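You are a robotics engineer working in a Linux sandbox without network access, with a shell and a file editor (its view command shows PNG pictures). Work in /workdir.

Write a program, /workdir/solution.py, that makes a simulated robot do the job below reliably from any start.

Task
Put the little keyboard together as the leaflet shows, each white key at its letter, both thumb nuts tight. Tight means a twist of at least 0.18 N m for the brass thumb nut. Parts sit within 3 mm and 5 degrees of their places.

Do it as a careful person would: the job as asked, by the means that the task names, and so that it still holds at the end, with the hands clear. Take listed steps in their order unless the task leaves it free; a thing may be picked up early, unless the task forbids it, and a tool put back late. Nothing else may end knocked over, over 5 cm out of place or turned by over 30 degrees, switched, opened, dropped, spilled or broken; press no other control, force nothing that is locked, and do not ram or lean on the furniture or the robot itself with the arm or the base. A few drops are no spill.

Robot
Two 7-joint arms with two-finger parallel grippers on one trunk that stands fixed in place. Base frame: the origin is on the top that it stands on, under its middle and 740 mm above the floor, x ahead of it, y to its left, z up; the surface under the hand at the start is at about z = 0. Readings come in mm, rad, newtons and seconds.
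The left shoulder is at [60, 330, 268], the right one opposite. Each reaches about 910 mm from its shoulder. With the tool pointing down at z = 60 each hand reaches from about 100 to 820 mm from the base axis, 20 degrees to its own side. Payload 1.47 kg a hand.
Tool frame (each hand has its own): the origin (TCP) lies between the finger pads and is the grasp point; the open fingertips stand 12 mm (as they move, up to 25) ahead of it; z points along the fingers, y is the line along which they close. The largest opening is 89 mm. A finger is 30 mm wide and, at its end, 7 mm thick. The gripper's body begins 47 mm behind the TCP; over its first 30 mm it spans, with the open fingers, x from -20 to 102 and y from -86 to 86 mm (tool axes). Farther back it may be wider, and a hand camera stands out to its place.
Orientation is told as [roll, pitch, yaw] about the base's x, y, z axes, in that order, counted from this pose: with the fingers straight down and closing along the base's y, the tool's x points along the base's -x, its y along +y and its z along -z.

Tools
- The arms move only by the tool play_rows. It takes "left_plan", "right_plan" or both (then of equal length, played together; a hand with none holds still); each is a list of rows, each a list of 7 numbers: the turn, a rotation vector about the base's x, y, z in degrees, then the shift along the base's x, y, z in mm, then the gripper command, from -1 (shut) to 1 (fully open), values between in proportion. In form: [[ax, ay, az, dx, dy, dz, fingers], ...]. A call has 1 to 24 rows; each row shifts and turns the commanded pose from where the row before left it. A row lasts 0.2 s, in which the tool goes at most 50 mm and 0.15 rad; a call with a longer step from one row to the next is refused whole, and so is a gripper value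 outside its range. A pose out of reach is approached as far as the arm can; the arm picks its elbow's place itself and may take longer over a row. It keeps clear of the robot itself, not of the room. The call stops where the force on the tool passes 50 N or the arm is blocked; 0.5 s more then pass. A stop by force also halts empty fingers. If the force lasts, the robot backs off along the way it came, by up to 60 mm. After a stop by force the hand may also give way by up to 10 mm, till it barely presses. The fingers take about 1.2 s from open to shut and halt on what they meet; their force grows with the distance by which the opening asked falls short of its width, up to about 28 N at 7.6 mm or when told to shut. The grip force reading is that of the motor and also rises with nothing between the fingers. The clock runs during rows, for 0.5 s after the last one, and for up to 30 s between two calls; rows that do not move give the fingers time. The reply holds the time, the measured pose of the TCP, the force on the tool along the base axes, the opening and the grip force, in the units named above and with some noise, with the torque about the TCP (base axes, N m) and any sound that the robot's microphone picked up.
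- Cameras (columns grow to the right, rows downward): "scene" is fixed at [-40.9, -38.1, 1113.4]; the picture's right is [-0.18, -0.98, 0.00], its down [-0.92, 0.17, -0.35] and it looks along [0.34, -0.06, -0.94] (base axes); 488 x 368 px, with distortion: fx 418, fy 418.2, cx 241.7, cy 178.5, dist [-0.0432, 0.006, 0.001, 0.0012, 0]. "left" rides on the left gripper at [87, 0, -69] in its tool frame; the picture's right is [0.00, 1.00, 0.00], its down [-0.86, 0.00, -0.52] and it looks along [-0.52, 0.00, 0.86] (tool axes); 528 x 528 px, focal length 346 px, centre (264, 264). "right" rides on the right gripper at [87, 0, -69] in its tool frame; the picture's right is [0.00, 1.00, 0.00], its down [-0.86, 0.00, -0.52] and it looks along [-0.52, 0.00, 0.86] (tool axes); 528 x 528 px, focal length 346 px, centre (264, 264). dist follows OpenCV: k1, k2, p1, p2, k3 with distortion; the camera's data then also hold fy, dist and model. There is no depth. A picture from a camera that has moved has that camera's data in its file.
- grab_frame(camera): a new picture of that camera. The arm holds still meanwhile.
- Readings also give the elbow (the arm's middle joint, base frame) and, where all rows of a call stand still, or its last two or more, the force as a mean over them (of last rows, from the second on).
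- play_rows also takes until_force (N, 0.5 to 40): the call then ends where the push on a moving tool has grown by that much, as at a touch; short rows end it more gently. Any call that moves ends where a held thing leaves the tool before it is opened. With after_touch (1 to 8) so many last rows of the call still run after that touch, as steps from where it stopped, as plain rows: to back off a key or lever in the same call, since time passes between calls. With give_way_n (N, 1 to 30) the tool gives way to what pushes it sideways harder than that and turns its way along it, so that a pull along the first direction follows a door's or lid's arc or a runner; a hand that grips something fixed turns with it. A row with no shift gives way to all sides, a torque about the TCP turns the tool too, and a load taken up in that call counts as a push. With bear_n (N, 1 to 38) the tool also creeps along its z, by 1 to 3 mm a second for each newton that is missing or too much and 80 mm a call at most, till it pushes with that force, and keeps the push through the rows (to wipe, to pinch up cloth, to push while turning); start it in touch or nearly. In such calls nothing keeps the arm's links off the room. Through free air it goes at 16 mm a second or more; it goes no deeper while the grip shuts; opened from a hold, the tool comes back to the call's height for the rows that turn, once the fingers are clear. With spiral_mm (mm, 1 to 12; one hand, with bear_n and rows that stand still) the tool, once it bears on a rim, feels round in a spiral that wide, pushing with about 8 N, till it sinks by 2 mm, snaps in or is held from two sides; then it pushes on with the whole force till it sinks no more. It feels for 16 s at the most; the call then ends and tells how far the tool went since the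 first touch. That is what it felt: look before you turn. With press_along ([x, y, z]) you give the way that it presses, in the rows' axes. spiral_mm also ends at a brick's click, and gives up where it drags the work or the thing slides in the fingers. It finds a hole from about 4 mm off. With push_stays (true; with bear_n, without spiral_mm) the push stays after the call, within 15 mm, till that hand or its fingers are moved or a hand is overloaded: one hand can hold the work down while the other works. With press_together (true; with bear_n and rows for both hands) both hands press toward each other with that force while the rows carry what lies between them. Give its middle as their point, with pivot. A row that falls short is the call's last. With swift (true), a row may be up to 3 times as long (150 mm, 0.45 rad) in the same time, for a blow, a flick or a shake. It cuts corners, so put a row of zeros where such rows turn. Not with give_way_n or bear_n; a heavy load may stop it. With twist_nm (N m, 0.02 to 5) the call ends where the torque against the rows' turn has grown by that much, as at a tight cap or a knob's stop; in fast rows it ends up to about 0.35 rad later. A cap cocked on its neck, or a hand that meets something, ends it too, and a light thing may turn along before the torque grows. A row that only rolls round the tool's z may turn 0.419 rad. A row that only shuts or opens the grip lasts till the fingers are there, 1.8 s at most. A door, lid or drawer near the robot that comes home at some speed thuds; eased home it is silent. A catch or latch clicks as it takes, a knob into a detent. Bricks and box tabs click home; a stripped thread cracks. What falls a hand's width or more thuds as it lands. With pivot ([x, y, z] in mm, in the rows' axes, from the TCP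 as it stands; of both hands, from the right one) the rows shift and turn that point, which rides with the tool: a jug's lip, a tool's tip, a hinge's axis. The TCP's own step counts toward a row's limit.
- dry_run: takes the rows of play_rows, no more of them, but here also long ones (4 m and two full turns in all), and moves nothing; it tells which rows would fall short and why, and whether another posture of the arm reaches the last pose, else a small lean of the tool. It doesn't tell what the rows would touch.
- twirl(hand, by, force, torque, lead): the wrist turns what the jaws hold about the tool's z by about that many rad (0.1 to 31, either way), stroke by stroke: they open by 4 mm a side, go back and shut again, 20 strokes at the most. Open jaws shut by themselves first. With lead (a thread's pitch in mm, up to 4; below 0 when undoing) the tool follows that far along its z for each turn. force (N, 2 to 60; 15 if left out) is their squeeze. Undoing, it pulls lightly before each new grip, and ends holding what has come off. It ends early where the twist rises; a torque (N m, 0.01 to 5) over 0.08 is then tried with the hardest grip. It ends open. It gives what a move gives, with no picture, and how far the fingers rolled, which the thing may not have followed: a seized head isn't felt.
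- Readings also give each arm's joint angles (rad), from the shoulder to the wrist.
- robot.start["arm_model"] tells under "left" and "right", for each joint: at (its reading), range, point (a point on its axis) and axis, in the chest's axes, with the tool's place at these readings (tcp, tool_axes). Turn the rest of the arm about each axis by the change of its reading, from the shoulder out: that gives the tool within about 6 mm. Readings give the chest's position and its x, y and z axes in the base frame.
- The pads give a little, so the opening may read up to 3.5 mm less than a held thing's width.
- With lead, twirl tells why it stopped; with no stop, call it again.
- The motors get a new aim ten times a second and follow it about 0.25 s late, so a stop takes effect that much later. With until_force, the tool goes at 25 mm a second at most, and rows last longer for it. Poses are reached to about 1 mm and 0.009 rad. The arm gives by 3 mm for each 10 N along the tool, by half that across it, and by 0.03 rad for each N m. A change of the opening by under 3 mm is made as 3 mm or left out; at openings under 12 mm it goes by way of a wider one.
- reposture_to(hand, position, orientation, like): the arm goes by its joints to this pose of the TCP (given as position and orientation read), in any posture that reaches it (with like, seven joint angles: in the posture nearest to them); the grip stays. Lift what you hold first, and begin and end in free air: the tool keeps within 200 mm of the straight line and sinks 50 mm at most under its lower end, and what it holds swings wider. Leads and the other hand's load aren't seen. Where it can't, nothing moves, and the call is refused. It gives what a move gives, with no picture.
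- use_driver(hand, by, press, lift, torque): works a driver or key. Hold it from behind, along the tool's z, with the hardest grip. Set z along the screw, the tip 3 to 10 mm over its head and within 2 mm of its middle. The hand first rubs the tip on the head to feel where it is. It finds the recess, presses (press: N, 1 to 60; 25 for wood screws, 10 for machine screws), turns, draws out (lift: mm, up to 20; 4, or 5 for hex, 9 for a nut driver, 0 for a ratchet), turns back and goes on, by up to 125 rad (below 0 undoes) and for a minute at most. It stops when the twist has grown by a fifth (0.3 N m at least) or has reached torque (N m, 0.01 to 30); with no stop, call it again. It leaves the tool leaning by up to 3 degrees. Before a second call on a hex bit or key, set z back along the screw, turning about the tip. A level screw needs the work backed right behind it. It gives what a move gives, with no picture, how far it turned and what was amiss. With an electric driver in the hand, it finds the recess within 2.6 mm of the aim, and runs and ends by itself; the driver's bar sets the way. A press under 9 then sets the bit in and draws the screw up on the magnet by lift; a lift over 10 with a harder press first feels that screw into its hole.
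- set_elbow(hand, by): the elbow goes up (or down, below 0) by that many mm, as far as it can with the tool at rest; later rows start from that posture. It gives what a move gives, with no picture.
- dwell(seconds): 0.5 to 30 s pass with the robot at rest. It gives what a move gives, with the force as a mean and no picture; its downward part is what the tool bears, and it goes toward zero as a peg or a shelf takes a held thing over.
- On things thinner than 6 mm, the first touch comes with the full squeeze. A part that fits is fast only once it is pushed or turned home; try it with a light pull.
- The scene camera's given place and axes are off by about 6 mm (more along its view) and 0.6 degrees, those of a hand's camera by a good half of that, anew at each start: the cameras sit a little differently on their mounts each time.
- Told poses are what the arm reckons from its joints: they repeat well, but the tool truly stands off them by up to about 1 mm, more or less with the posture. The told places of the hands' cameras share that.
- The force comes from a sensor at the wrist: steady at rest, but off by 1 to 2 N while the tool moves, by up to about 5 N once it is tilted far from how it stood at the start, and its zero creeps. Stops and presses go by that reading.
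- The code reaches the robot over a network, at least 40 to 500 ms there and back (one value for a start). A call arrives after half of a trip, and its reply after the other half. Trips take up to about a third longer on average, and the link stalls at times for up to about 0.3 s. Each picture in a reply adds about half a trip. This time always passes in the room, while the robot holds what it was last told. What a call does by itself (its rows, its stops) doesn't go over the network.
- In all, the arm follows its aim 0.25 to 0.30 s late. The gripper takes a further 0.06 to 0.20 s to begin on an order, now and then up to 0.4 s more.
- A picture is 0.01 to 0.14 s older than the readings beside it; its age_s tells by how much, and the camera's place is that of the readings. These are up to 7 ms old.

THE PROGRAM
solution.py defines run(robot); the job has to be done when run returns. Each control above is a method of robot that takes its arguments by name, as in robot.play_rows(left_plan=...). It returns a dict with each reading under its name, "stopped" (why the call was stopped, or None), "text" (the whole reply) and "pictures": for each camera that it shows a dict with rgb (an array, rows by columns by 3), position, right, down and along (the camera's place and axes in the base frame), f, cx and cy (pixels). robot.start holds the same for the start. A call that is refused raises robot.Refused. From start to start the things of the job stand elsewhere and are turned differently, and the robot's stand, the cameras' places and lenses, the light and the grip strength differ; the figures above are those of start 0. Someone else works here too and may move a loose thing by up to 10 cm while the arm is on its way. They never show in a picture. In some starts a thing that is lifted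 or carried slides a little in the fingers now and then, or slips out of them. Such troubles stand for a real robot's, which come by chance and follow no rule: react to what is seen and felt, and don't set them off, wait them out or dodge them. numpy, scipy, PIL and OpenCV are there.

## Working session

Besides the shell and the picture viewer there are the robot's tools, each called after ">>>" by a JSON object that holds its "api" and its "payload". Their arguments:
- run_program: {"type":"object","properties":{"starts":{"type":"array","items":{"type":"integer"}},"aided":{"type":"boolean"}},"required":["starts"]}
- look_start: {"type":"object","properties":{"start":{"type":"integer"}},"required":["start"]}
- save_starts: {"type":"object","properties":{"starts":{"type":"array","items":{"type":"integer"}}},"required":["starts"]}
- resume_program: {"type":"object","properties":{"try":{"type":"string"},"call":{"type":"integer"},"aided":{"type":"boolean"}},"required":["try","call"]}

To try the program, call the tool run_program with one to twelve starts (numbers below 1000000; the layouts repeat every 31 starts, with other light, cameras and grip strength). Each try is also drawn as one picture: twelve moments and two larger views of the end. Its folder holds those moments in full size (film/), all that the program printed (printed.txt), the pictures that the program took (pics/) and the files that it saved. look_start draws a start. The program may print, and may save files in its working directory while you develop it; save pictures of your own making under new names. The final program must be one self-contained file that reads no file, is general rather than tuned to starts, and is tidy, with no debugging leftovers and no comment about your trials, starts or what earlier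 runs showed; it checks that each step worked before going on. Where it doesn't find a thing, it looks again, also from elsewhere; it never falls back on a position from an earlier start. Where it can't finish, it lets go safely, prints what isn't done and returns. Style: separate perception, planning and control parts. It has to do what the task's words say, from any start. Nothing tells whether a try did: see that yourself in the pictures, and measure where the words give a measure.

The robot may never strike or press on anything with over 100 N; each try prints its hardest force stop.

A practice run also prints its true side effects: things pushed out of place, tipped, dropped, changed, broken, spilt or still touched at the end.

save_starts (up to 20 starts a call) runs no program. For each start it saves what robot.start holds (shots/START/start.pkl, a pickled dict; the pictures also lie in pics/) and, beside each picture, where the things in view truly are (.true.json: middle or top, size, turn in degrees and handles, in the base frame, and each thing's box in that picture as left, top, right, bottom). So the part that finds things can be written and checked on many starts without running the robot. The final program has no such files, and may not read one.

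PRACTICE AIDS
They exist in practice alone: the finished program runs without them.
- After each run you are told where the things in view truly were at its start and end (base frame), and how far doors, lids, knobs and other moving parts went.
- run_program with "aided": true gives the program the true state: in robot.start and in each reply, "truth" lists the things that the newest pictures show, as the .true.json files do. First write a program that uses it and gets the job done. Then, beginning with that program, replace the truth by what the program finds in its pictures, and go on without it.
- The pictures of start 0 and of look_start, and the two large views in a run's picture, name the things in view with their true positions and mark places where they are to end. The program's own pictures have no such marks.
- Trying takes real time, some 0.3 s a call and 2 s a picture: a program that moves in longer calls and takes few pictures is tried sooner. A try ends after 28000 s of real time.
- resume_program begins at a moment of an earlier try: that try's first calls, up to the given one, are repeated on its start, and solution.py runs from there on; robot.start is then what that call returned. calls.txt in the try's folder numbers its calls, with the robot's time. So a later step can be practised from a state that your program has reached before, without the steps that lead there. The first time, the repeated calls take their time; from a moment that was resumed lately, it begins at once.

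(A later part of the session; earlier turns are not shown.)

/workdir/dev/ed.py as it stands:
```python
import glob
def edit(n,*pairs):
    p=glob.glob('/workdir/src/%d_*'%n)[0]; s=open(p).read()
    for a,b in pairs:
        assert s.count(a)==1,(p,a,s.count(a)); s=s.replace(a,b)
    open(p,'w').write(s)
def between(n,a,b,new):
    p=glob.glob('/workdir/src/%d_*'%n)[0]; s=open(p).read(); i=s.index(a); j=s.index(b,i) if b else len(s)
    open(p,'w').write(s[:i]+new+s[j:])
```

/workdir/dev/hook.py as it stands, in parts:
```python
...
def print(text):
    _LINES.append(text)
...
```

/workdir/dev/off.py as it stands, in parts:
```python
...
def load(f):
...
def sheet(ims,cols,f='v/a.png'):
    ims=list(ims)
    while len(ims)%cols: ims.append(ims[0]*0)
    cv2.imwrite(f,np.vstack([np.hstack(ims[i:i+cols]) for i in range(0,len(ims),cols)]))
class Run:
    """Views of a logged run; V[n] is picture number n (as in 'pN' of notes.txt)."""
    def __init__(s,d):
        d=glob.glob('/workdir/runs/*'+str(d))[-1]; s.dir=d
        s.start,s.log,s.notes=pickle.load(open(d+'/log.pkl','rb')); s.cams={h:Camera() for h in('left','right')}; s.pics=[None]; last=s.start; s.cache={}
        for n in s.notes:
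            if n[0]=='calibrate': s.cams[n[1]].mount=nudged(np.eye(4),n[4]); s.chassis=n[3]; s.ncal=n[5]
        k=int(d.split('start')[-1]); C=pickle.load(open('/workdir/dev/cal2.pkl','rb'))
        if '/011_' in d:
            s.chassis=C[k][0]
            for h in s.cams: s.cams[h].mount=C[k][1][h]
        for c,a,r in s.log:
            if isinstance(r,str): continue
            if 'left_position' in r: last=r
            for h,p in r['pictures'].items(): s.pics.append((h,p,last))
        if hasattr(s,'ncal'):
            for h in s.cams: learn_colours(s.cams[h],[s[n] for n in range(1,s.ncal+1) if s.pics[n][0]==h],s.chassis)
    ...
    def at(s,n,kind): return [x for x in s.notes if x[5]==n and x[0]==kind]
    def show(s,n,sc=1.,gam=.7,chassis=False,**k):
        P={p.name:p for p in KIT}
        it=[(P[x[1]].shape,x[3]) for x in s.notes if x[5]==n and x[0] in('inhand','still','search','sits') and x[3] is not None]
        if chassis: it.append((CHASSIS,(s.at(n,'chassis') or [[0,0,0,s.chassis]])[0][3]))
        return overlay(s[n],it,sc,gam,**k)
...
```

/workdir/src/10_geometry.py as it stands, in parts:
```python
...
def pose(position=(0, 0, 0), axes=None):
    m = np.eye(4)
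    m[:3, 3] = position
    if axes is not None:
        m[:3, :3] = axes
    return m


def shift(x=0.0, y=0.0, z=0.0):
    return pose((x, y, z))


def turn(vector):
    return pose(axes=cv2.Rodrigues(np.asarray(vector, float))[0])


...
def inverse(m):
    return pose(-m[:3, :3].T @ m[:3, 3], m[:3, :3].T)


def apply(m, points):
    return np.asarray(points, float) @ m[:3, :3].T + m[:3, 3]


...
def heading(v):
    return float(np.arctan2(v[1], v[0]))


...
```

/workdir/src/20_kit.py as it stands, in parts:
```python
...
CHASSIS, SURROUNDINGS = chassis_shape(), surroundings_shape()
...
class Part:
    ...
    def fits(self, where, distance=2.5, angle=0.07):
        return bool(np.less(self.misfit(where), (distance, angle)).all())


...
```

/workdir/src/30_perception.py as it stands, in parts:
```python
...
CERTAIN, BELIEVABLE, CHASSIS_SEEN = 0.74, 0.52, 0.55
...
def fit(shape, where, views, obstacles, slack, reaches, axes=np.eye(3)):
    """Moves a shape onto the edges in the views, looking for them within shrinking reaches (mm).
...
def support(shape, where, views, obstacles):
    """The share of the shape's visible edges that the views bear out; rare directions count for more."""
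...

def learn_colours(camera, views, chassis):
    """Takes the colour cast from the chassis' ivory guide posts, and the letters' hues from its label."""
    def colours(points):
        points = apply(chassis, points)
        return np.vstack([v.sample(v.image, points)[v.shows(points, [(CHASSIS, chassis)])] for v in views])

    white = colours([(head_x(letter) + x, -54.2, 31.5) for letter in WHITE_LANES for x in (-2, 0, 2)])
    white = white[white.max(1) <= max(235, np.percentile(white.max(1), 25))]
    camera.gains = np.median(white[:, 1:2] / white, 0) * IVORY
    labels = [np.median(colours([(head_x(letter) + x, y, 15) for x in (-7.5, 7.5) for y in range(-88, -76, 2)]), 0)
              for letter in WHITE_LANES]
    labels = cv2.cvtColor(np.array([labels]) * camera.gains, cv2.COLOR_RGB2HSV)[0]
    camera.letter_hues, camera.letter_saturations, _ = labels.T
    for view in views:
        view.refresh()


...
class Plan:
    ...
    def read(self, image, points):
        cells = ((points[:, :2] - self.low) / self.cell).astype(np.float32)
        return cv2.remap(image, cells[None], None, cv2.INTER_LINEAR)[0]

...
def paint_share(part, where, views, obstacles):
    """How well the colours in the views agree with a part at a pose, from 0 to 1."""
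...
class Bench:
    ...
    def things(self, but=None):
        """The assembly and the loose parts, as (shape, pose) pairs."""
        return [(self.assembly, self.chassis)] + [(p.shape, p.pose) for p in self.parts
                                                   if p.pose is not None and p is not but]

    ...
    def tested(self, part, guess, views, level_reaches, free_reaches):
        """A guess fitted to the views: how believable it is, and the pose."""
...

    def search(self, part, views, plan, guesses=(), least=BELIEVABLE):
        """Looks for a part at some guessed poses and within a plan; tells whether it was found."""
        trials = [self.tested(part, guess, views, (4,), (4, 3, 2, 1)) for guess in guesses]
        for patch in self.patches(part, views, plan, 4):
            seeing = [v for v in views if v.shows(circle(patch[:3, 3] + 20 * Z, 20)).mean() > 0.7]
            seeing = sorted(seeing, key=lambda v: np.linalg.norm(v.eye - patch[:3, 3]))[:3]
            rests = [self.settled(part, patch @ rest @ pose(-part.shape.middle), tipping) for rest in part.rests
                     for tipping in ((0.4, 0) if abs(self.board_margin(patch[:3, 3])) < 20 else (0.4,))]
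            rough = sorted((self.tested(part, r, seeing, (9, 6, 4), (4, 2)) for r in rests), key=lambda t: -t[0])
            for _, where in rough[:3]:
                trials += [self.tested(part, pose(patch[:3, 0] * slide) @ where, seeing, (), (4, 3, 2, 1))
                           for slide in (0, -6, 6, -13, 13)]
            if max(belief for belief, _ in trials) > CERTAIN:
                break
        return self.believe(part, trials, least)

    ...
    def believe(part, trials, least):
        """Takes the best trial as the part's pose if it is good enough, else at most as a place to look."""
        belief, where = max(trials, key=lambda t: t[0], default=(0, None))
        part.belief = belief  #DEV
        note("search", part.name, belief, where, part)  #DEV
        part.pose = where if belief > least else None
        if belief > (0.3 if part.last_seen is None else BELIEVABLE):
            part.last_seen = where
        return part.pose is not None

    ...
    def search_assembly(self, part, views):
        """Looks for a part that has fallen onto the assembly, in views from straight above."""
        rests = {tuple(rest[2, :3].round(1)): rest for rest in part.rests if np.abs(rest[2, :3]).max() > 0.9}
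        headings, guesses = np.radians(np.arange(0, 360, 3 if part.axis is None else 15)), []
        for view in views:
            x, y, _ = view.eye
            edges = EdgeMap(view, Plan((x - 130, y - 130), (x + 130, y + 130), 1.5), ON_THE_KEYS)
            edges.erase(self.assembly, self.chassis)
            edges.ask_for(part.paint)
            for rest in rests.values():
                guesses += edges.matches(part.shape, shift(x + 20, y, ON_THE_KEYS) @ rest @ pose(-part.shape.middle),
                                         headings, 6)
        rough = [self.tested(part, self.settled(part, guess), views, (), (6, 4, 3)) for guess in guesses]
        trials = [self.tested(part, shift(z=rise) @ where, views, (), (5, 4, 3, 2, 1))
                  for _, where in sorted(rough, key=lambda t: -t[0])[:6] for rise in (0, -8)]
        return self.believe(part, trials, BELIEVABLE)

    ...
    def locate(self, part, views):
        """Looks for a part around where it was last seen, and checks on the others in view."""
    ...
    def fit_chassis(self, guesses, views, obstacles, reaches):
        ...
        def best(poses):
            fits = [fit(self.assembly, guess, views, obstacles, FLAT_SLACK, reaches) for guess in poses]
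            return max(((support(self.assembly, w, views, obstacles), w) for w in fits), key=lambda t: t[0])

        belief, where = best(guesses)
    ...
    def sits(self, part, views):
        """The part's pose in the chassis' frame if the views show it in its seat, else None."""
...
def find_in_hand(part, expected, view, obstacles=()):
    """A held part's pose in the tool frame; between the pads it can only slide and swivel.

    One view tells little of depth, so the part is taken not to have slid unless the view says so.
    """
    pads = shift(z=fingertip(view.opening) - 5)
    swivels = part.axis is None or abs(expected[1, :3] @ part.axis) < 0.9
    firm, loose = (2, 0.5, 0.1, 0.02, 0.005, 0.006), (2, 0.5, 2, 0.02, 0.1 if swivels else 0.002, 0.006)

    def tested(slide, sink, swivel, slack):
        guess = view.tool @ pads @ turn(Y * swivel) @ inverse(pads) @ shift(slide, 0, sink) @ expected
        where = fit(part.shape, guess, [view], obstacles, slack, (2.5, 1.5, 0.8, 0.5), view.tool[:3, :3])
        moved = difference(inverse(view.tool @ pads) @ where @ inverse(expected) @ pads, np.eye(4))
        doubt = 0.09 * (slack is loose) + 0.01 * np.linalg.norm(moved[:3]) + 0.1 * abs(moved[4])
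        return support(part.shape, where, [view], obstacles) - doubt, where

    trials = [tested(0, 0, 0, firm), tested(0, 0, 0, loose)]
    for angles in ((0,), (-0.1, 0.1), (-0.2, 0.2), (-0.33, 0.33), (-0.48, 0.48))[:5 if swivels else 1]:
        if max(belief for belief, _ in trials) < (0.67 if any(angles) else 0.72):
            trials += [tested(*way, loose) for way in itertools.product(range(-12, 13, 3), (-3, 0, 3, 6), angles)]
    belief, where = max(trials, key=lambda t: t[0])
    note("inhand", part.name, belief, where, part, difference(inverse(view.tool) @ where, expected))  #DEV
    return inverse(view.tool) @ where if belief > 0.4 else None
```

```bash
cd /workdir; grep -n "cover" runs/015_start1044/notes.txt | cut -c1-135 | grep -v inhand | head -60; grep -B4 -A6 "G: the fingers did not" runs/015_start1024/notes.txt | cut -c1-130
```

```text
1:drops {'e key G': 0.5, 'n wheel': 0.9, 'e cover': 0.8, 'b nut 1': 0.9}
19:  #36 p15 search hinge cover 0.80 [205.1, 170.4, 16.4] yaw 68.4 tilt 8.7
260:  #574 p161 search hinge cover 0.86 [201.8, 171.2, 15.7] yaw 69.2 tilt 8.1
261:  #578 p162 still hinge cover 0.62 [202.0, 171.3, 16.5] yaw 69.3 tilt 7.5
262:  #580 p162 grasp hinge cover 31.70 [171.6, 100.3, 38.6] yaw -110.6 tilt 172.3
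263:  #583 p162 DROP hinge cover 0.84 [457.1, 107.0, 109.7] yaw 86.6 tilt 1.3
264:hinge cover: it left the fingers
265:  #591 p164 search hinge cover 0.40 [455.7, 107.6, 67.3] yaw 87.9 tilt 2.9
266:  #595 p166 search hinge cover 0.23 [456.5, 105.8, 67.8] yaw 86.1 tilt 1.4
268:  #617 p176 search hinge cover 0.25 [311.8, 677.8, 7.2] yaw -1.0 tilt 1.9
269:  #617 p176 search hinge cover 0.95 [444.8, 103.6, 67.2] yaw -76.6 tilt 0.9
270:  #621 p178 search hinge cover 0.94 [443.9, 102.8, 67.1] yaw -76.9 tilt 0.5
271:  #625 p179 still hinge cover 0.93 [443.9, 103.2, 67.5] yaw -76.8 tilt 0.0
272:  #627 p179 grasp hinge cover 31.70 [461.1, 29.6, 92.9] yaw -76.9 tilt 179.9
274:hinge cover: it left the fingers
275:  #636 p181 search hinge cover 0.24 [511.9, 117.4, 49.8] yaw -89.7 tilt 8.2
276:  #642 p183 search hinge cover 0.29 [513.2, 119.1, 48.4] yaw -89.7 tilt 4.2
280:  #670 p196 search hinge cover 0.22 [319.2, 677.8, 7.3] yaw -1.2 tilt 8.1
281:  #670 p196 search hinge cover 0.46 [509.9, 130.3, 81.4] yaw -79.7 tilt 11.4
282:  #675 p198 search hinge cover 0.35 [509.0, 131.6, 80.8] yaw -82.0 tilt 7.9
284:  #696 p207 search hinge cover 0.25 [309.1, 673.4, 13.5] yaw 0.8 tilt 91.5
285:  #696 p207 search hinge cover 0.46 [510.6, 118.4, 62.0] yaw 100.5 tilt 88.8
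286:  #700 p209 search hinge cover 0.43 [513.7, 118.7, 66.4] yaw 97.5 tilt 83.9
288:  #722 p219 search hinge cover 0.24 [305.3, 679.0, 11.0] yaw 0.4 tilt 176.2
289:  #722 p219 search hinge cover 0.53 [495.8, 116.8, 69.9] yaw -80.2 tilt 100.0
290:  #726 p221 search hinge cover 0.28 [497.0, 116.4, 69.9] yaw -79.7 tilt 102.6
292:  #746 p230 search hinge cover 0.24 [553.3, 88.1, 26.7] yaw 89.7 tilt 90.7
293:  #746 p230 search hinge cover 0.45 [490.8, 169.7, 78.1] yaw 98.8 tilt 73.9
294:  #750 p232 search hinge cover 0.42 [493.3, 164.4, 79.6] yaw 99.0 tilt 73.5
296:  #772 p242 search hinge cover 0.24 [294.1, 678.8, 12.6] yaw 0.1 tilt 177.7
297:  #772 p242 search hinge cover 0.52 [495.8, 116.7, 69.8] yaw 99.6 tilt 80.1
298:hinge cover: it is nowhere to be seen
299:  #776 p244 search hinge cover 0.29 [496.7, 116.4, 72.1] yaw 99.7 tilt 79.1
300:  #780 p246 search hinge cover 0.44 [497.1, 116.5, 70.3] yaw 100.4 tilt 82.5
302:  #802 p256 search hinge cover 0.23 [310.2, 679.0, 10.4] yaw -0.1 tilt 176.4
303:  #802 p256 search hinge cover 0.45 [510.3, 118.2, 64.0] yaw -79.1 tilt 89.3
304:  #806 p258 search hinge cover 0.38 [511.7, 118.6, 64.8] yaw -80.9 tilt 89.9
306:  #826 p267 search hinge cover 0.26 [584.4, 8.9, 41.7] yaw 120.8 tilt 84.8
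307:  #826 p267 search hinge cover 0.42 [488.2, 166.8, 76.8] yaw -81.3 tilt 89.0
308:  #830 p269 search hinge cover 0.27 [487.7, 166.1, 77.2] yaw -80.8 tilt 93.2
310:  #852 p279 search hinge cover 0.23 [310.7, 679.8, 9.1] yaw -0.1 tilt 176.9
311:  #852 p279 search hinge cover 0.46 [495.3, 115.0, 78.4] yaw -80.7 tilt 94.1
312:  #856 p281 search hinge cover 0.34 [494.3, 116.6, 79.8] yaw -80.4 tilt 91.7
314:  #876 p290 search hinge cover 0.25 [551.3, 87.9, 28.8] yaw 92.9 tilt 3.2
315:  #876 p290 search hinge cover 0.62 [500.9, 140.9, 65.2] yaw 98.8 tilt 29.6
316:  #880 p292 search hinge cover 0.63 [501.1, 139.2, 64.5] yaw 98.7 tilt 28.7
317:  #884 p293 still hinge cover 0.59 [501.1, 139.3, 64.6] yaw 98.7 tilt 28.5
318:  #886 p293 grasp hinge cover 31.70 [524.3, 68.4, 91.8] yaw -81.2 tilt 151.8
324:  #894 p295 down hinge cover 0.00 [514.6, 41.7, 88.0] yaw -90.0 tilt 179.6 d [1.2, -0.4, 15.4] [-3, 0, 4]
331:  #900 p298 down hinge cover 0.00 [514.7, 43.1, 87.9] yaw -90.1 tilt 179.3 d [1.0, -0.7, 15.3] [-5, -3, 1]
338:  #906 p301 down hinge cover 0.00 [514.1, 41.7, 87.8] yaw -90.6 tilt 179.7 d [0.6, -1.2, 15.2] [-1, 3, -8]
345:  #912 p304 down hinge cover 0.00 [514.2, 44.5, 87.4] yaw -90.1 tilt 179.3 d [0.7, -0.4, 14.9] [-6, -2, 1]
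352:  #918 p307 down hinge cover 0.00 [514.7, 41.1, 87.6] yaw -90.1 tilt 179.1 d [1.4, -1.0, 15.2] [-2, -6, 2]
359:  #924 p310 down hinge cover 0.00 [514.3, 45.3, 87.4] yaw -90.1 tilt 179.1 d [1.1, -0.1, 15.0] [-6, -2, 1]
361:hinge cover: it does not go into its seat
363:  #954 p320 search hinge cover 0.71 [373.2, 432.5, 23.2] yaw 44.5 tilt 0.9
364:  #958 p322 search hinge cover 0.94 [372.6, 431.9, 19.7] yaw 44.5 tilt 0.1
365:  #962 p323 still hinge cover 0.94 [372.7, 431.8, 19.5] yaw 44.5 tilt 0.0
366:  #964 p323 grasp hinge cover 31.70 [319.0, 379.2, 44.2] yaw 44.9 tilt 179.8
371:  #972 p325 down hinge cover 12.00 [514.5, 193.3, 83.6] yaw -90.0 tilt 179.8 d [0.7, 0.3, 11.2] [-2, -1, 0]
  #132 p43 sits white key F 0.93 [446.7, 127.7, 37.6] yaw -89.6 tilt 0.2 d [0.3, -0.1, -0.3] [-3, -1, 4]
  #136 p45 search white key G 0.90 [320.1, 376.7, 21.4] yaw -87.8 tilt 0.2
  #140 p46 still white key G 0.91 [320.1, 376.4, 20.0] yaw -87.8 tilt 0.0
  #141 stopped: stopped in row 9 (left hand): the force on the tool changed by as much
white key G: the fingers did not get it
  #148 p48 search white key G 0.91 [369.8, 366.6, 20.8] yaw -87.9 tilt 0.4
  #152 p50 search white key G 0.94 [369.5, 366.4, 20.6] yaw -87.9 tilt 0.3
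  #156 p51 still white key G 0.95 [369.5, 366.4, 20.0] yaw -87.9 tilt 0.0
  #158 p51 grasp white key G 12.40 [368.9, 368.8, 46.6] yaw 1.9 tilt 179.9
  #162 p52 inhand white key G 0.92 [446.9, 106.9, 109.4] yaw -89.6 tilt 0.2 d [0.1, -0.1, 0.2] [-4, -3, -1]
  #162 p52 chassis  0.92 [444.7, 151.0, 10.5] yaw -89.8 tilt 0.0
```

```bash
cd /workdir; sed -n '272,274p;319,332p;366,376p' runs/015_start1044/notes.txt | cut -c1-135; cat dev/t14.py; python3 dev/t14.py 015 | cut -c1-170 | head -40; cat > /tmp/t.py <<'E'
exec(open('dev/off.py').read())
R=Run('start1044')
for i in range(626,633):
    c,a,r=R.log[i]; print(i+1,c,r.get('right_position'),r.get('left_position'),r.get('right_opening'),r.get('left_opening'),r['stopped'], [l for l in r['text'].split('\n') if 'sound' in l or 'heard' in l or 'thud' in l])
sheet([R.show(180,1.2),R.show(295,1.2,chassis=True),R.show(296,1.2,chassis=True)],3)
E
python3 /tmp/t.py
```

```text
  #627 p179 grasp hinge cover 31.70 [461.1, 29.6, 92.9] yaw -76.9 tilt 179.9
  #630 stopped: stopped (left hand): the held thing left the tool; the commanded pose 
hinge cover: it left the fingers
  #890 p294 inhand hinge cover 0.58 [513.7, 118.1, 108.3] yaw 89.8 tilt 0.2 d [0.2, -0.2, 0.0] [-3, -1, 3]
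  #890 p294 chassis  0.80 [444.7, 151.4, 10.3] yaw -90.4 tilt 0.0
  #892 p295 inhand hinge cover 0.56 [512.5, 117.4, 84.1] yaw 89.8 tilt 0.3 d [-0.1, -0.0, 0.0] [-1, -1, 1]
  #892 p295 chassis  0.85 [444.6, 151.8, 10.3] yaw -90.4 tilt 0.0
  #894 stopped: stopped in row 12 (left hand): the force on the tool changed by as muc
  #894 p295 down hinge cover 0.00 [514.6, 41.7, 88.0] yaw -90.0 tilt 179.6 d [1.2, -0.4, 15.4] [-3, 0, 4]
  #895 p296 inhand hinge cover 0.55 [513.8, 117.3, 62.7] yaw 89.8 tilt 0.4 d [0.0, -0.0, 0.0] [0, 0, 0]
  #896 p297 inhand hinge cover 0.52 [513.8, 115.8, 62.7] yaw 89.8 tilt 0.4 d [1.4, 0.0, 0.0] [0, 0, 0]
  #896 p297 chassis  0.79 [444.3, 151.8, 10.3] yaw -90.5 tilt 0.0
  #898 p298 inhand hinge cover 0.51 [512.0, 118.2, 84.7] yaw 89.3 tilt 0.3 d [0.3, 0.0, 0.0] [-1, 0, 0]
  #898 p298 chassis  0.84 [444.9, 151.7, 10.3] yaw -90.4 tilt 0.0
  #900 stopped: stopped in row 11 (left hand): the force on the tool changed by as muc
  #900 p298 down hinge cover 0.00 [514.7, 43.1, 87.9] yaw -90.1 tilt 179.3 d [1.0, -0.7, 15.3] [-5, -3, 1]
  #901 p299 inhand hinge cover 0.54 [514.5, 116.6, 62.4] yaw 89.7 tilt 0.5 d [0.2, 0.0, 0.0] [-1, 0, 0]
  #964 p323 grasp hinge cover 31.70 [319.0, 379.2, 44.2] yaw 44.9 tilt 179.8
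  #968 p324 inhand hinge cover 0.87 [513.2, 118.2, 108.2] yaw -89.7 tilt 0.2 d [0.2, 0.2, 0.0] [0, 2, 2]
  #968 p324 chassis  0.75 [443.8, 151.8, 10.2] yaw -90.0 tilt 0.0
  #970 p325 inhand hinge cover 0.91 [512.0, 119.3, 85.4] yaw -90.2 tilt 0.3 d [-0.0, 0.1, 0.0] [0, 1, 1]
  #970 p325 chassis  0.72 [443.9, 151.8, 10.1] yaw -90.1 tilt 0.0
  #972 p325 down hinge cover 12.00 [514.5, 193.3, 83.6] yaw -90.0 tilt 179.8 d [0.7, 0.3, 11.2] [-2, -1, 0]
  #973 p326 inhand hinge cover 0.91 [512.8, 118.9, 59.3] yaw -90.2 tilt 0.4 d [-0.3, -0.1, 0.0] [4, 0, 1]
  #978 p327 chassis  0.75 [443.6, 151.8, 10.1] yaw -90.0 tilt 0.0
  #978 p327 sits hinge cover 0.87 [513.3, 117.8, 47.9] yaw -90.1 tilt 0.1 d [0.1, -0.1, 0.5] [1, 1, -2]
  #982 p329 search thumb nut 1 0.73 [281.1, -25.2, 19.2] yaw -12.8 tilt 6.0
  #986 p330 still thumb nut 1 0.80 [281.2, -25.3, 18.9] yaw -14.4 tilt 0.0
exec(open('dev/off.py').read())
p=PART['hinge cover']
for d in sorted(sum((glob.glob('runs/%s_*'%a) for a in sys.argv[1:]),[])):
    st,log,N=pickle.load(open(d+'/log.pkl','rb')); ch=None
    for i,x in enumerate(N):
        if x[0] in('chassis','calibrate'): ch=x[3]
        def holes(w):
            l=inverse(ch)@w; h=apply(l,[(-107,0,0),(107,0,0)]); h=h[np.argsort(h[:,0])]; return (h-[(STUD_X[0],PIN_Y,COVER_SEAT),(STUD_X[1],PIN_Y,COVER_SEAT)]).round(1).tolist()
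        if x[0]=='down' and x[1]==p.name:
            y=N[i+1]; c,a,r=log[x[6]-1]; h='left' if 'left_plan' in a else 'right'
            print(d[-3:],h[0],'p%d'%y[5],'z %.1f'%x[4][2],holes(y[3]),'tool',(inverse(ch)[:3,:3]@x[4][:3])[:2].round(1),round(x[4][5]*1e3),'F',r[h+'_contact_force'],r[h+'_torque'])
        if x[0]=='sits' and x[1]==p.name and N[i-1][0]=='chassis': print(d[-3:],'       sits',holes(x[3]))
024 l p182 z -0.7 [[0.0, -0.1, -0.3], [0.0, -0.0, -0.8]] tool [ 0.6 -0.4] 1 F [-0.4, -0.1, -1.0] [-0.05, -0.27, 0.03]
024        sits [[-0.0, -1.1, -0.9], [-0.0, -0.7, -0.9]]
027 l p177 z -0.5 [[-0.8, 0.2, 0.2], [-0.8, 0.3, -0.3]] tool [-0.7  0.3] 0 F [1.2, 1.6, 2.2] [-0.38, -0.01, 0.03]
027        sits [[-0.8, -0.5, 0.8], [-0.8, -0.5, -0.4]]
031 l p162 z 0.3 [[-0.0, 0.2, 0.3], [-0.0, 0.3, 0.3]] tool [ 0.1 -0.2] 0 F [-0.6, 1.3, 2.4] [-0.22, -0.01, -0.01]
031        sits [[-0.0, 0.5, -0.3], [-0.0, 0.3, -0.4]]
035 l p181 z 17.5 [[-0.2, -0.2, 18.4], [-0.2, -0.5, 17.3]] tool [ 0.7 -0.4] -1 F [-0.3, -1.5, -1.3] [-0.1, -0.04, 0.0]
035 l p184 z 12.3 [[0.1, -0.8, 11.5], [0.1, -0.4, 12.7]] tool [ 0.5 -0.3] 1 F [-0.5, -2.4, -1.8] [-0.26, -0.05, -0.01]
035 l p187 z 0.5 [[1.1, 1.4, 0.6], [1.1, 0.8, 0.6]] tool [0.9 0.8] -3 F [-1.2, 1.1, 2.4] [-0.15, 0.01, 0.03]
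035        sits [[0.9, 1.2, 0.7], [0.9, 0.7, 0.1]]
037 r p148 z 0.6 [[-0.3, 0.7, 0.6], [-0.3, 0.5, 1.2]] tool [-0.1  0.1] 0 F [-0.7, 0.0, -0.2] [-0.08, -0.08, 0.04]
037        sits [[-0.4, 0.9, 0.3], [-0.4, 0.8, 0.8]]
044 l p296 z 15.4 [[0.1, -0.5, 14.3], [0.1, 0.1, 15.9]] tool [0.4 1.2] 4 F [-0.3, 1.7, 0.7] [-0.29, -0.01, -0.04]
044 l p299 z 15.3 [[0.7, 0.1, 14.0], [0.7, 0.4, 15.7]] tool [0.7 1. ] 1 F [-0.5, 1.5, 0.6] [-0.26, -0.03, -0.04]
044 l p302 z 15.2 [[1.2, 0.8, 14.4], [1.2, -0.8, 15.5]] tool [1.2 0.6] -8 F [-0.9, 1.3, 0.9] [-0.26, -0.06, -0.05]
044 l p305 z 14.9 [[-0.9, -0.2, 13.2], [-0.9, -0.1, 15.3]] tool [0.4 0.8] 1 F [-0.4, 1.3, 0.5] [-0.22, -0.05, -0.04]
044 l p308 z 15.2 [[2.4, 0.3, 14.1], [2.4, 0.5, 15.3]] tool [1.  1.4] 2 F [-0.6, 1.1, 0.7] [-0.2, -0.03, -0.03]
044 l p311 z 15.0 [[14.5, 0.5, 9.5], [14.4, 0.1, 16.6]] tool [0.1 1.1] 1 F [-0.6, 1.7, 0.8] [-0.27, -0.05, -0.04]
044 l p326 z 11.2 [[-1.2, -0.6, 11.4], [-1.2, -0.8, 12.4]] tool [-0.3  0.7] 0 F [-0.3, 0.8, -0.4] [-0.08, -0.08, 0.0]
044        sits [[0.1, 0.2, 0.6], [0.1, -0.4, 0.4]]
046 r p177 z -0.2 [[0.3, 0.4, 0.8], [0.3, 0.3, -0.3]] tool [ 0.5 -0.2] -3 F [-0.1, -2.8, 0.2] [-0.01, -0.04, -0.04]
046        sits [[-0.3, 0.0, -0.1], [-0.3, -0.1, -0.5]]
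627 play_rows [313.1, -387.9, 280.5] [461.1, 29.6, 92.9] 88.7 31.7 None []
628 play_rows [313.1, -387.9, 280.5] [460.8, 29.5, 113.1] 88.7 31.7 None []
629 play_rows [313.1, -388.0, 280.5] [460.9, 29.7, 134.2] 88.7 31.7 None []
630 reposture_to [313.1, -388.0, 280.5] [515.1, 42.3, 134.0] 88.7 0.0 stopped (left hand): the held thing left the tool; the commanded pose is now the measured one []
631 play_rows [313.1, -387.9, 280.5] [514.9, 42.3, 133.9] 88.7 0.0 None []
632 reposture_to [313.1, -387.9, 280.5] [205.5, 544.7, 279.8] 88.7 0.0 None []
633 reposture_to [554.5, 72.9, 165.4] [206.4, 545.3, 279.8] 88.7 0.0 None []
```

View /workdir/v/a.png

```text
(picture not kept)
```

```bash
cd /workdir; cat dev/t17.py; cat > /tmp/e.py <<'E'
import sys; sys.path.insert(0,'/workdir/dev')
from ed import *
edit(30,('''    def search(self, part, views, plan, guesses=(), least=BELIEVABLE):
        """Looks for a part at some guessed poses and within a plan; tells whether it was found."""
        trials = [self.tested(part, guess, views, (4,), (4, 3, 2, 1)) for guess in guesses]
''','''    def improved(self, part, trial, views):
        """Where a trial fits only in part, tries it slid and rolled lengthwise, higher and lower."""
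        along, middle = np.eye(3)[np.argmax(part.shape.high - part.shape.low)], pose(part.shape.middle)
        changes = ([pose(along * slide) for slide in (-21, -13, -6, 6, 13, 21)]
                   + [middle @ turn(along * roll) @ inverse(middle) for roll in (-0.9, -0.45, 0.45, 0.9)])
        reached = 0.2
        while reached + 0.02 < trial[0] < CERTAIN:
            reached, where = trial
            guesses = [where @ change for change in changes] + [shift(z=rise) @ where for rise in (-8, 0, 8)]
            trial = best_of([trial] + [self.tested(part, guess, views, (), (5, 4, 3, 2, 1)) for guess in guesses])
        return trial

    def search(self, part, views, plan, guesses=(), least=BELIEVABLE):
        """Looks for a part at some guessed poses and within a plan; tells whether it was found."""
        trials = [self.improved(part, self.tested(part, guess, views, (4,), (4, 3, 2, 1)), views) for guess in guesses]
'''),
('''        trials = [self.tested(part, shift(z=rise) @ where, views, (), (5, 4, 3, 2, 1))
                  for _, where in sorted(rough, key=lambda t: -t[0])[:6] for rise in (0, -8)]
''','''        trials = [self.improved(part, trial, views) for trial in sorted(rough, key=lambda t: -t[0])[:4]]
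'''),
('''        belief, where = max(trials, key=lambda t: t[0], default=(0, None))
''','''        belief, where = best_of(trials)
'''),
('''            return max(((support(self.assembly, w, views, obstacles), w) for w in fits), key=lambda t: t[0])
''','''            return best_of((support(self.assembly, where, views, obstacles), where) for where in fits)
'''),
('''            if max(belief for belief, _ in trials) > CERTAIN:
''','''            if best_of(trials)[0] > CERTAIN:
'''),
('''def learn_colours(''','''def best_of(trials):
    """The most believable of some (belief, pose) pairs."""
    return max(trials, key=lambda trial: trial[0], default=(0, None))


def learn_colours('''),
('''0.01 * np.linalg.norm(moved[:3]) + 0.1''','''0.01 * min(np.linalg.norm(moved[:3]), 10) + 0.1'''),
('''        if max(belief for belief, _ in trials) < (0.67 if any(angles) else 0.72):
            trials += [tested(*way, loose) for way in itertools.product(range(-12, 13, 3), (-3, 0, 3, 6), angles)]
    belief, where = max(trials, key=lambda t: t[0])
''','''        enough, slides = (0.67, range(-12, 13, 3)) if any(angles) else (0.72, range(-24, 25, 3))
        if best_of(trials)[0] < enough:
            trials += [tested(*way, loose) for way in itertools.product(slides, (-3, 0, 3, 6), angles)]
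    belief, where = best_of(trials)
'''))
E
cp -r src /tmp/src_before; python3 /tmp/e.py
cat > dev/t19.py <<'E'
exec(open('dev/off.py').read())
R=Run('start1044'); b,P=R.bench(179); p=b.by['hinge cover']
def rep(tag,t):
    w=p.pose; print(tag,round(p.belief,2),None if w is None else (apply(w,p.shape.middle).round(1).tolist(),np.degrees([heading(w[:3,0]),np.arccos(w[2,2])]).round().tolist()),'%.0fs'%(time.time()-t),flush=True)
for n in [x[5] for x in R.notes if x[0]=='chassis' and 183<x[5]<290 and 250<R[x[5]].eye[2]<330][:5]:
    p.pose=p.last_seen=None; t=time.time(); b.search_assembly(p,[R[n-1],R[n]]); rep('asm %d'%n,t)
for n in (181,198,209,292):
    p.pose=None; p.last_seen=R.at(n,'search')[0][3]; t=time.time(); b.locate(p,[R[n-1],R[n]]); rep('loc %d'%n,t)
def note(k,n,v,w=None,p=None,e=None):
    if k=='inhand': print(k,round(v,2),e.round(2))
for n in (294,295): find_in_hand(p,inverse(R[n].tool)@R.at(n,'inhand')[0][3],R[n],b.things()[:1])
E
(timeout 500 python3 dev/t17.py > /tmp/t17.txt 2>&1 &); timeout 500 python3 dev/t19.py; sleep 20; cut -c1-200 /tmp/t17.txt
```

```text
exec(open('dev/off.py').read())
for s,ns,name,tr in ((1019,(113,125,136),'black key 1',(502,-100,56)),(1008,(100,112,123),'black key 2',(495,10,56))):
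    R=Run('start%d'%s)
    for n in ns:
        b,P=R.bench(n); p=b.by[name]; p.last_seen=p.pose=None; t=time.time()
        ok=b.search_assembly(p,[R[n-1],R[n]]); print(s,n,ok,round(p.belief,2),None if p.last_seen is None else (apply(p.last_seen,p.shape.middle)-tr).round(),round(time.time()-t))
asm 185 0.52 None 10s
asm 188 0.81 ([504.7, 118.0, 66.8], [-81.0, 30.0]) 9s
asm 200 0.89 ([504.8, 118.0, 66.1], [-81.0, 29.0]) 8s
asm 211 0.56 ([495.0, 115.9, 75.0], [-81.0, 99.0]) 6s
asm 223 0.45 None 6s
loc 181 0.2 None 1s
loc 198 0.89 ([505.1, 117.0, 66.7], [-81.0, 28.0]) 1s
loc 209 0.51 None 2s
loc 292 0.91 ([504.5, 117.0, 66.0], [99.0, 29.0]) 1s
inhand 0.73 [21.73  0.04  0.4  -0.    0.    0.  ]
inhand 0.7 [21.92  0.06  0.77  0.    0.01  0.  ]
1019 113 True 0.64 [-25.  -2.  -1.] 8
1019 125 True 0.78 [-1.  1.  1.] 7
1019 136 True 0.79 [-1.  2.  0.] 5
1008 100 True 0.79 [-1. -0.  0.] 7
1008 112 True 0.8 [-0. -0. -0.] 6
1008 123 True 0.79 [-0.  0.  0.] 7
```

```bash
cd /workdir; cat > dev/t20.py <<'E'
exec(open('dev/off.py').read())
for s in sys.argv[1:]:
    R=Run('start'+s); ns=[x[5] for x in R.notes if x[0]=='chassis' and 280<R[x[5]].eye[2]<320 and R[x[5]].pose[2,2]<-.98]; last=-99
    for n in ns:
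        if n<last+25: continue
        last=n; b,P=R.bench(n-1); out=[]; seen=set()
        for p in b.parts:
            if p.seated is None and p.paint not in seen:
                seen.add(p.paint); keep=p.pose; V=[R[n-1],R[n]]
                b.search_assembly(p,V); a=p.belief; t0=b.tested(p,b.chassis@p.seat,V,(4,),(4,3,2,1)); t1=b.improved(p,t0,V)
                out.append('%s asm %.2f seat %.2f>%.2f%s'%(p.name[-5:],a,t0[0],t1[0],' SITS' if b.sits(p,V) is not None else '')); p.pose=keep
        print(s,n,' | '.join(out),flush=True)
E
(timeout 560 python3 dev/t20.py 1041 1000 1009 > /tmp/a1.txt 2>&1 &); timeout 540 python3 dev/t20.py 204 1012 1014 995 > /tmp/a2.txt 2>&1; sleep 20; cat /tmp/a1.txt /tmp/a2.txt | cut -c1-230
```

```text
1041 90 ey C' asm 0.54 seat -0.10>-0.10 | key 1 asm 0.41 seat 0.06>0.06 SITS | wheel asm 0.14 seat 0.00>0.00 | wheel asm 0.50 seat 0.00>0.00 SITS | cover asm 0.18 seat 0.20>0.20 SITS | nut 1 asm 0.63 seat -0.04>-0.04
1041 178 ey C' asm 0.59 seat -0.10>-0.10 | cover asm 0.24 seat 0.11>0.11 SITS | nut 1 asm 0.60 seat -0.03>-0.03
1000 24 key C asm 0.46 seat -0.10>-0.10 | key 1 asm 0.57 seat -0.03>-0.03 | wheel asm 0.65 seat 0.00>0.00 SITS | wheel asm 0.57 seat 0.00>0.00 SITS | cover asm 0.65 seat 0.39>0.56 SITS | nut 1 asm 0.59 seat -0.00>-0.00
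1000 56 key D asm 0.57 seat -0.05>-0.05 SITS | key 1 asm 0.59 seat -0.14>-0.14 SITS | wheel asm 0.23 seat 0.00>0.00 SITS | wheel asm 0.52 seat 0.00>0.00 SITS | cover asm 0.61 seat 0.39>0.44 SITS | nut 1 asm 0.59 seat -0.03>-0.03
1000 115 key B asm 0.61 seat -0.10>-0.10 | key 1 asm 0.57 seat 0.04>0.04 SITS | wheel asm 0.20 seat 0.00>0.00 SITS | wheel asm 0.57 seat 0.00>0.00 SITS | cover asm 0.42 seat 0.31>0.31 SITS | nut 1 asm 0.45 seat -0.03>-0.03
1009 63 key A asm 0.81 seat -0.12>-0.12 | key 1 asm 0.66 seat 0.21>0.21 SITS | wheel asm 0.40 seat 0.00>0.00 SITS | wheel asm 0.52 seat 0.00>0.00 SITS | cover asm 0.47 seat 0.31>0.37 SITS | nut 1 asm 0.70 seat -0.01>-0.01
204 80 ey C' asm 0.53 seat -0.10>-0.10 | key 1 asm 0.53 seat 0.33>0.52 SITS | wheel asm 0.16 seat -0.01>-0.01 | wheel asm 0.58 seat 0.00>0.00 SITS | cover asm 0.16 seat 0.18>0.18 | nut 1 asm 0.75 seat -0.05>-0.05
204 114 ey C' asm 0.52 seat -0.10>-0.10 | key 1 asm 0.37 seat 0.33>0.54 SITS | wheel asm 0.16 seat 0.00>0.00 | wheel asm 0.58 seat 0.00>0.00 | cover asm 0.20 seat 0.19>0.19 | nut 1 asm 0.72 seat -0.04>-0.04
204 141 ey C' asm 0.50 seat -0.14>-0.14 | key 1 asm 0.52 seat 0.34>0.52 SITS | wheel asm 0.18 seat -0.01>-0.01 | wheel asm 0.63 seat 0.00>0.00 SITS | cover asm 0.24 seat 0.22>0.22 SITS | nut 1 asm 0.69 seat -0.03>-0.03
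204 180 ey C' asm 0.51 seat -0.08>-0.08 | key 1 asm 0.43 seat 0.07>0.07 SITS | wheel asm 0.15 seat 0.00>0.00 | wheel asm 0.56 seat 0.00>0.00 | cover asm 0.24 seat 0.19>0.19 SITS | nut 1 asm 0.75 seat -0.06>-0.06
204 214 ey C' asm 0.53 seat -0.09>-0.09 | key 1 asm 0.54 seat 0.10>0.10 SITS | wheel asm 0.16 seat -0.01>-0.01 | wheel asm 0.61 seat 0.00>0.00 | cover asm 0.17 seat 0.18>0.18 | nut 1 asm 0.71 seat -0.04>-0.04
204 241 ey C' asm 0.53 seat -0.11>-0.11 | key 1 asm 0.39 seat 0.31>0.53 SITS | wheel asm 0.16 seat -0.01>-0.01 | wheel asm 0.55 seat 0.00>0.00 | cover asm 0.19 seat 0.18>0.18 SITS | nut 1 asm 0.74 seat -0.04>-0.04
204 274 ey C' asm 0.49 seat -0.10>-0.10 | key 1 asm 0.39 seat 0.31>0.53 SITS | wheel asm 0.14 seat -0.01>-0.01 | wheel asm 0.46 seat 0.00>0.00 | cover asm 0.20 seat 0.17>0.17 SITS | nut 1 asm 0.75 seat -0.04>-0.04
204 300 ey C' asm 0.51 seat -0.10>-0.10 | key 1 asm 0.38 seat 0.05>0.05 SITS | wheel asm 0.17 seat 0.00>0.00 | wheel asm 0.59 seat 0.00>0.00 | cover asm 0.48 seat 0.19>0.19 | nut 1 asm 0.66 seat -0.06>-0.06
204 339 ey C' asm 0.55 seat -0.05>-0.05 | key 1 asm 0.42 seat 0.09>0.09 SITS | wheel asm 0.14 seat 0.00>0.00 | wheel asm 0.58 seat 0.00>0.00 | cover asm 0.21 seat 0.19>0.19 SITS | nut 1 asm 0.77 seat -0.03>-0.03
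204 373 ey C' asm 0.52 seat -0.05>-0.05 | key 1 asm 0.41 seat 0.28>0.48 SITS | wheel asm 0.13 seat 0.00>0.00 | wheel asm 0.48 seat 0.00>0.00 | cover asm 0.16 seat 0.19>0.19 SITS | nut 1 asm 0.59 seat -0.04>-0.04
204 400 ey C' asm 0.54 seat -0.15>-0.15 | key 1 asm 0.37 seat 0.09>0.09 SITS | wheel asm 0.16 seat -0.02>-0.02 | wheel asm 0.59 seat 0.00>0.00 | cover asm 0.42 seat 0.20>0.20 SITS | nut 1 asm 0.68 seat -0.03>-0.03
204 439 ey C' asm 0.53 seat -0.11>-0.11 | key 1 asm 0.53 seat 0.07>0.07 SITS | wheel asm 0.15 seat 0.00>0.00 | wheel asm 0.55 seat 0.00>0.00 | cover asm 0.20 seat 0.18>0.18 SITS | nut 1 asm 0.63 seat -0.06>-0.06
204 473 ey C' asm 0.49 seat -0.11>-0.11 | key 1 asm 0.55 seat 0.31>0.53 SITS | wheel asm 0.16 seat 0.00>0.00 | wheel asm 0.58 seat 0.00>0.00 | cover asm 0.24 seat 0.19>0.19 | nut 1 asm 0.74 seat -0.05>-0.05
1012 107 key 2 asm 0.58 seat 0.08>0.08 SITS | wheel asm 0.19 seat 0.00>0.00 | wheel asm 0.48 seat 0.01>0.01 SITS | cover asm 0.18 seat 0.18>0.18 SITS | nut 1 asm 0.69 seat -0.04>-0.04
1012 132 key 2 asm 0.59 seat 0.14>0.14 SITS | wheel asm 0.17 seat 0.00>0.00 | wheel asm 0.50 seat 0.00>0.00 SITS | cover asm 0.18 seat 0.18>0.18 SITS | nut 1 asm 0.65 seat -0.06>-0.06
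1014 65 key G asm 0.92 seat -0.07>-0.07 SITS | key 1 asm 0.63 seat 0.37>0.45 SITS | wheel asm 0.54 seat 0.00>0.00 | wheel asm 0.71 seat 0.00>0.00 SITS | cover asm 0.48 seat 0.27>0.41 SITS | nut 1 asm 0.71 seat -0.03>-0.03 SITS
1014 100 key G asm 0.58 seat -0.08>-0.08 SITS | key 1 asm 0.59 seat 0.31>0.31 SITS | wheel asm 0.41 seat -0.01>-0.01 | wheel asm 0.58 seat 0.00>0.00 SITS | cover asm 0.46 seat 0.30>0.32 SITS | nut 1 asm 0.73 seat -0.04>-0.04
1014 172 key 5 asm 0.64 seat 0.55>0.63 SITS | wheel asm 0.51 seat 0.00>0.00 SITS | wheel asm 0.54 seat 0.00>0.00 SITS | cover asm 0.31 seat 0.10>0.10 SITS | nut 1 asm 0.65 seat -0.03>-0.03 SITS
995 108 ey C' asm 0.57 seat -0.07>-0.07 SITS | key 1 asm 0.61 seat 0.33>0.33 SITS | wheel asm 0.31 seat -0.01>-0.01 SITS | wheel asm 0.49 seat 0.02>0.02 SITS | cover asm 0.26 seat 0.21>0.21 SITS | nut 1 asm 0.50 seat -0.05>-0.05
995 136 key 1 asm 0.61 seat 0.23>0.26 SITS | wheel asm 0.26 seat -0.01>-0.01 SITS | wheel asm 0.52 seat 0.01>0.01 SITS | cover asm 0.22 seat 0.17>0.17 SITS | nut 1 asm 0.65 seat -0.05>-0.05
```

```bash
cd /workdir; cat > dev/t21.py <<'E'
exec(open('dev/off.py').read())
rows=[]
for s in sys.argv[2:]:
    R=Run('start'+s); b,P=R.bench(R.ncal); done=set()
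    def ev(p,V,truth,kind):
        others=[(CHASSIS,b.chassis)]+[(q.shape,b.chassis@q.seated) for q in b.parts if q.seated is not None and q is not p]
        w=fit(p.shape,b.chassis@p.seat,V,others,(1,1,1,.02,.02,.02),(2,1.5,1))
        rows.append((type(p).__name__,truth,kind,support(p.shape,w,V,others),paint_share(p,w,V,others),p.fits(inverse(b.chassis)@w),s,V[-1].n,p.name))
    for x in R.notes:
        if x[0]=='chassis' and x[2]>.55: b.chassis=x[3]
        if x[0]=='sits':
            n=x[5]; p=b.by[x[1]]; far=R[n].eye[2]>280 and R[n].pose[2,2]<-.98; V=[R[n-1],R[n]] if far else [R[n]]
            ev(p,V,True,'far' if far else 'near'); p.seated=inverse(b.chassis)@x[3]
            if n not in done:
                done.add(n)
                for q in [q for q in b.parts if q.seated is None][:1 if not far else 3]: ev(q,V,False,'far' if far else 'near')
pickle.dump(rows,open(sys.argv[1],'wb'))
E
(timeout 500 python3 dev/t21.py /tmp/s1.pkl 187 190 191 195 196 198 1027 1044 1046 1041 > /tmp/a1.txt 2>&1 &); timeout 500 python3 dev/t21.py /tmp/s2.pkl 201 204 207 209 211 214 1037 1035 1024 1031; sleep 15; cat /tmp/a1.txt; cat > dev/t21b.py <<'E'
import pickle,numpy as np
r=pickle.load(open('/tmp/s1.pkl','rb'))+pickle.load(open('/tmp/s2.pkl','rb'))
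for c in ('WhiteKey','BlackKey','Wheel','Cover','Nut'):
  for k in('near','far'):
    o=[]
    for t in (True,False):
        a=np.array([(x[3],x[4],x[3]*min(1,x[4]/.5)) for x in r if x[:3]==(c,t,k)])
        if len(a): o.append('%s n%d '%('SAT' if t else 'empty',len(a))+' '.join('%s %s'%(n,np.percentile(a[:,i],(0,5,50) if t else (50,95,100)).round(2)) for i,n in enumerate(('sup','paint','both'))))
    print(c,k,' || '.join(o))
E
python3 dev/t21b.py
```

```text
WhiteKey near SAT n158 sup [0.8  0.86 0.92] paint [0.77 0.84 0.91] both [0.8  0.86 0.92] || empty n147 sup [0.39 0.53 0.61] paint [0.01 0.05 0.08] both [0.01 0.04 0.06]
WhiteKey far SAT n295 sup [0.78 0.83 0.91] paint [0.   0.53 0.82] both [0.   0.82 0.91] || empty n1 sup [0.41 0.41 0.41] paint [0. 0. 0.] both [0. 0. 0.]
BlackKey near SAT n95 sup [0.77 0.8  0.88] paint [0.55 0.66 0.87] both [0.77 0.8  0.88] || empty n90 sup [0.58 0.66 0.71] paint [0.31 0.38 0.47] both [0.36 0.48 0.58]
BlackKey far SAT n185 sup [0.64 0.71 0.83] paint [0.59 0.77 0.98] both [0.64 0.71 0.83]
Wheel near SAT n38 sup [0.71 0.73 0.81] paint [0.61 0.68 0.85] both [0.71 0.73 0.81] || empty n36 sup [0.11 0.59 0.61] paint [0.   0.01 0.02] both [0.   0.01 0.02]
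Wheel far SAT n74 sup [0.67 0.73 0.79] paint [0.59 0.64 0.86] both [0.67 0.73 0.79]
Cover near SAT n18 sup [0.85 0.87 0.91] paint [0.94 0.94 0.99] both [0.85 0.87 0.91] || empty n18 sup [0.41 0.62 0.63] paint [0.06 0.11 0.13] both [0.05 0.11 0.11]
Cover far SAT n18 sup [0.79 0.79 0.85] paint [0.85 0.88 0.96] both [0.79 0.79 0.85] || empty n19 sup [0.59 0.63 0.64] paint [0.08 0.13 0.13] both [0.09 0.14 0.15]
Nut near SAT n29 sup [0.75 0.77 0.81] paint [0.24 0.25 0.88] both [0.36 0.39 0.81] || empty n36 sup [0.   0.29 0.38] paint [0.   0.03 0.04] both [0.   0.01 0.02]
Nut far SAT n29 sup [0.6  0.67 0.8 ] paint [0.24 0.43 0.93] both [0.28 0.49 0.8 ] || empty n44 sup [0.37 0.46 0.48] paint [0.02 0.04 0.07] both [0.02 0.03 0.05]
```

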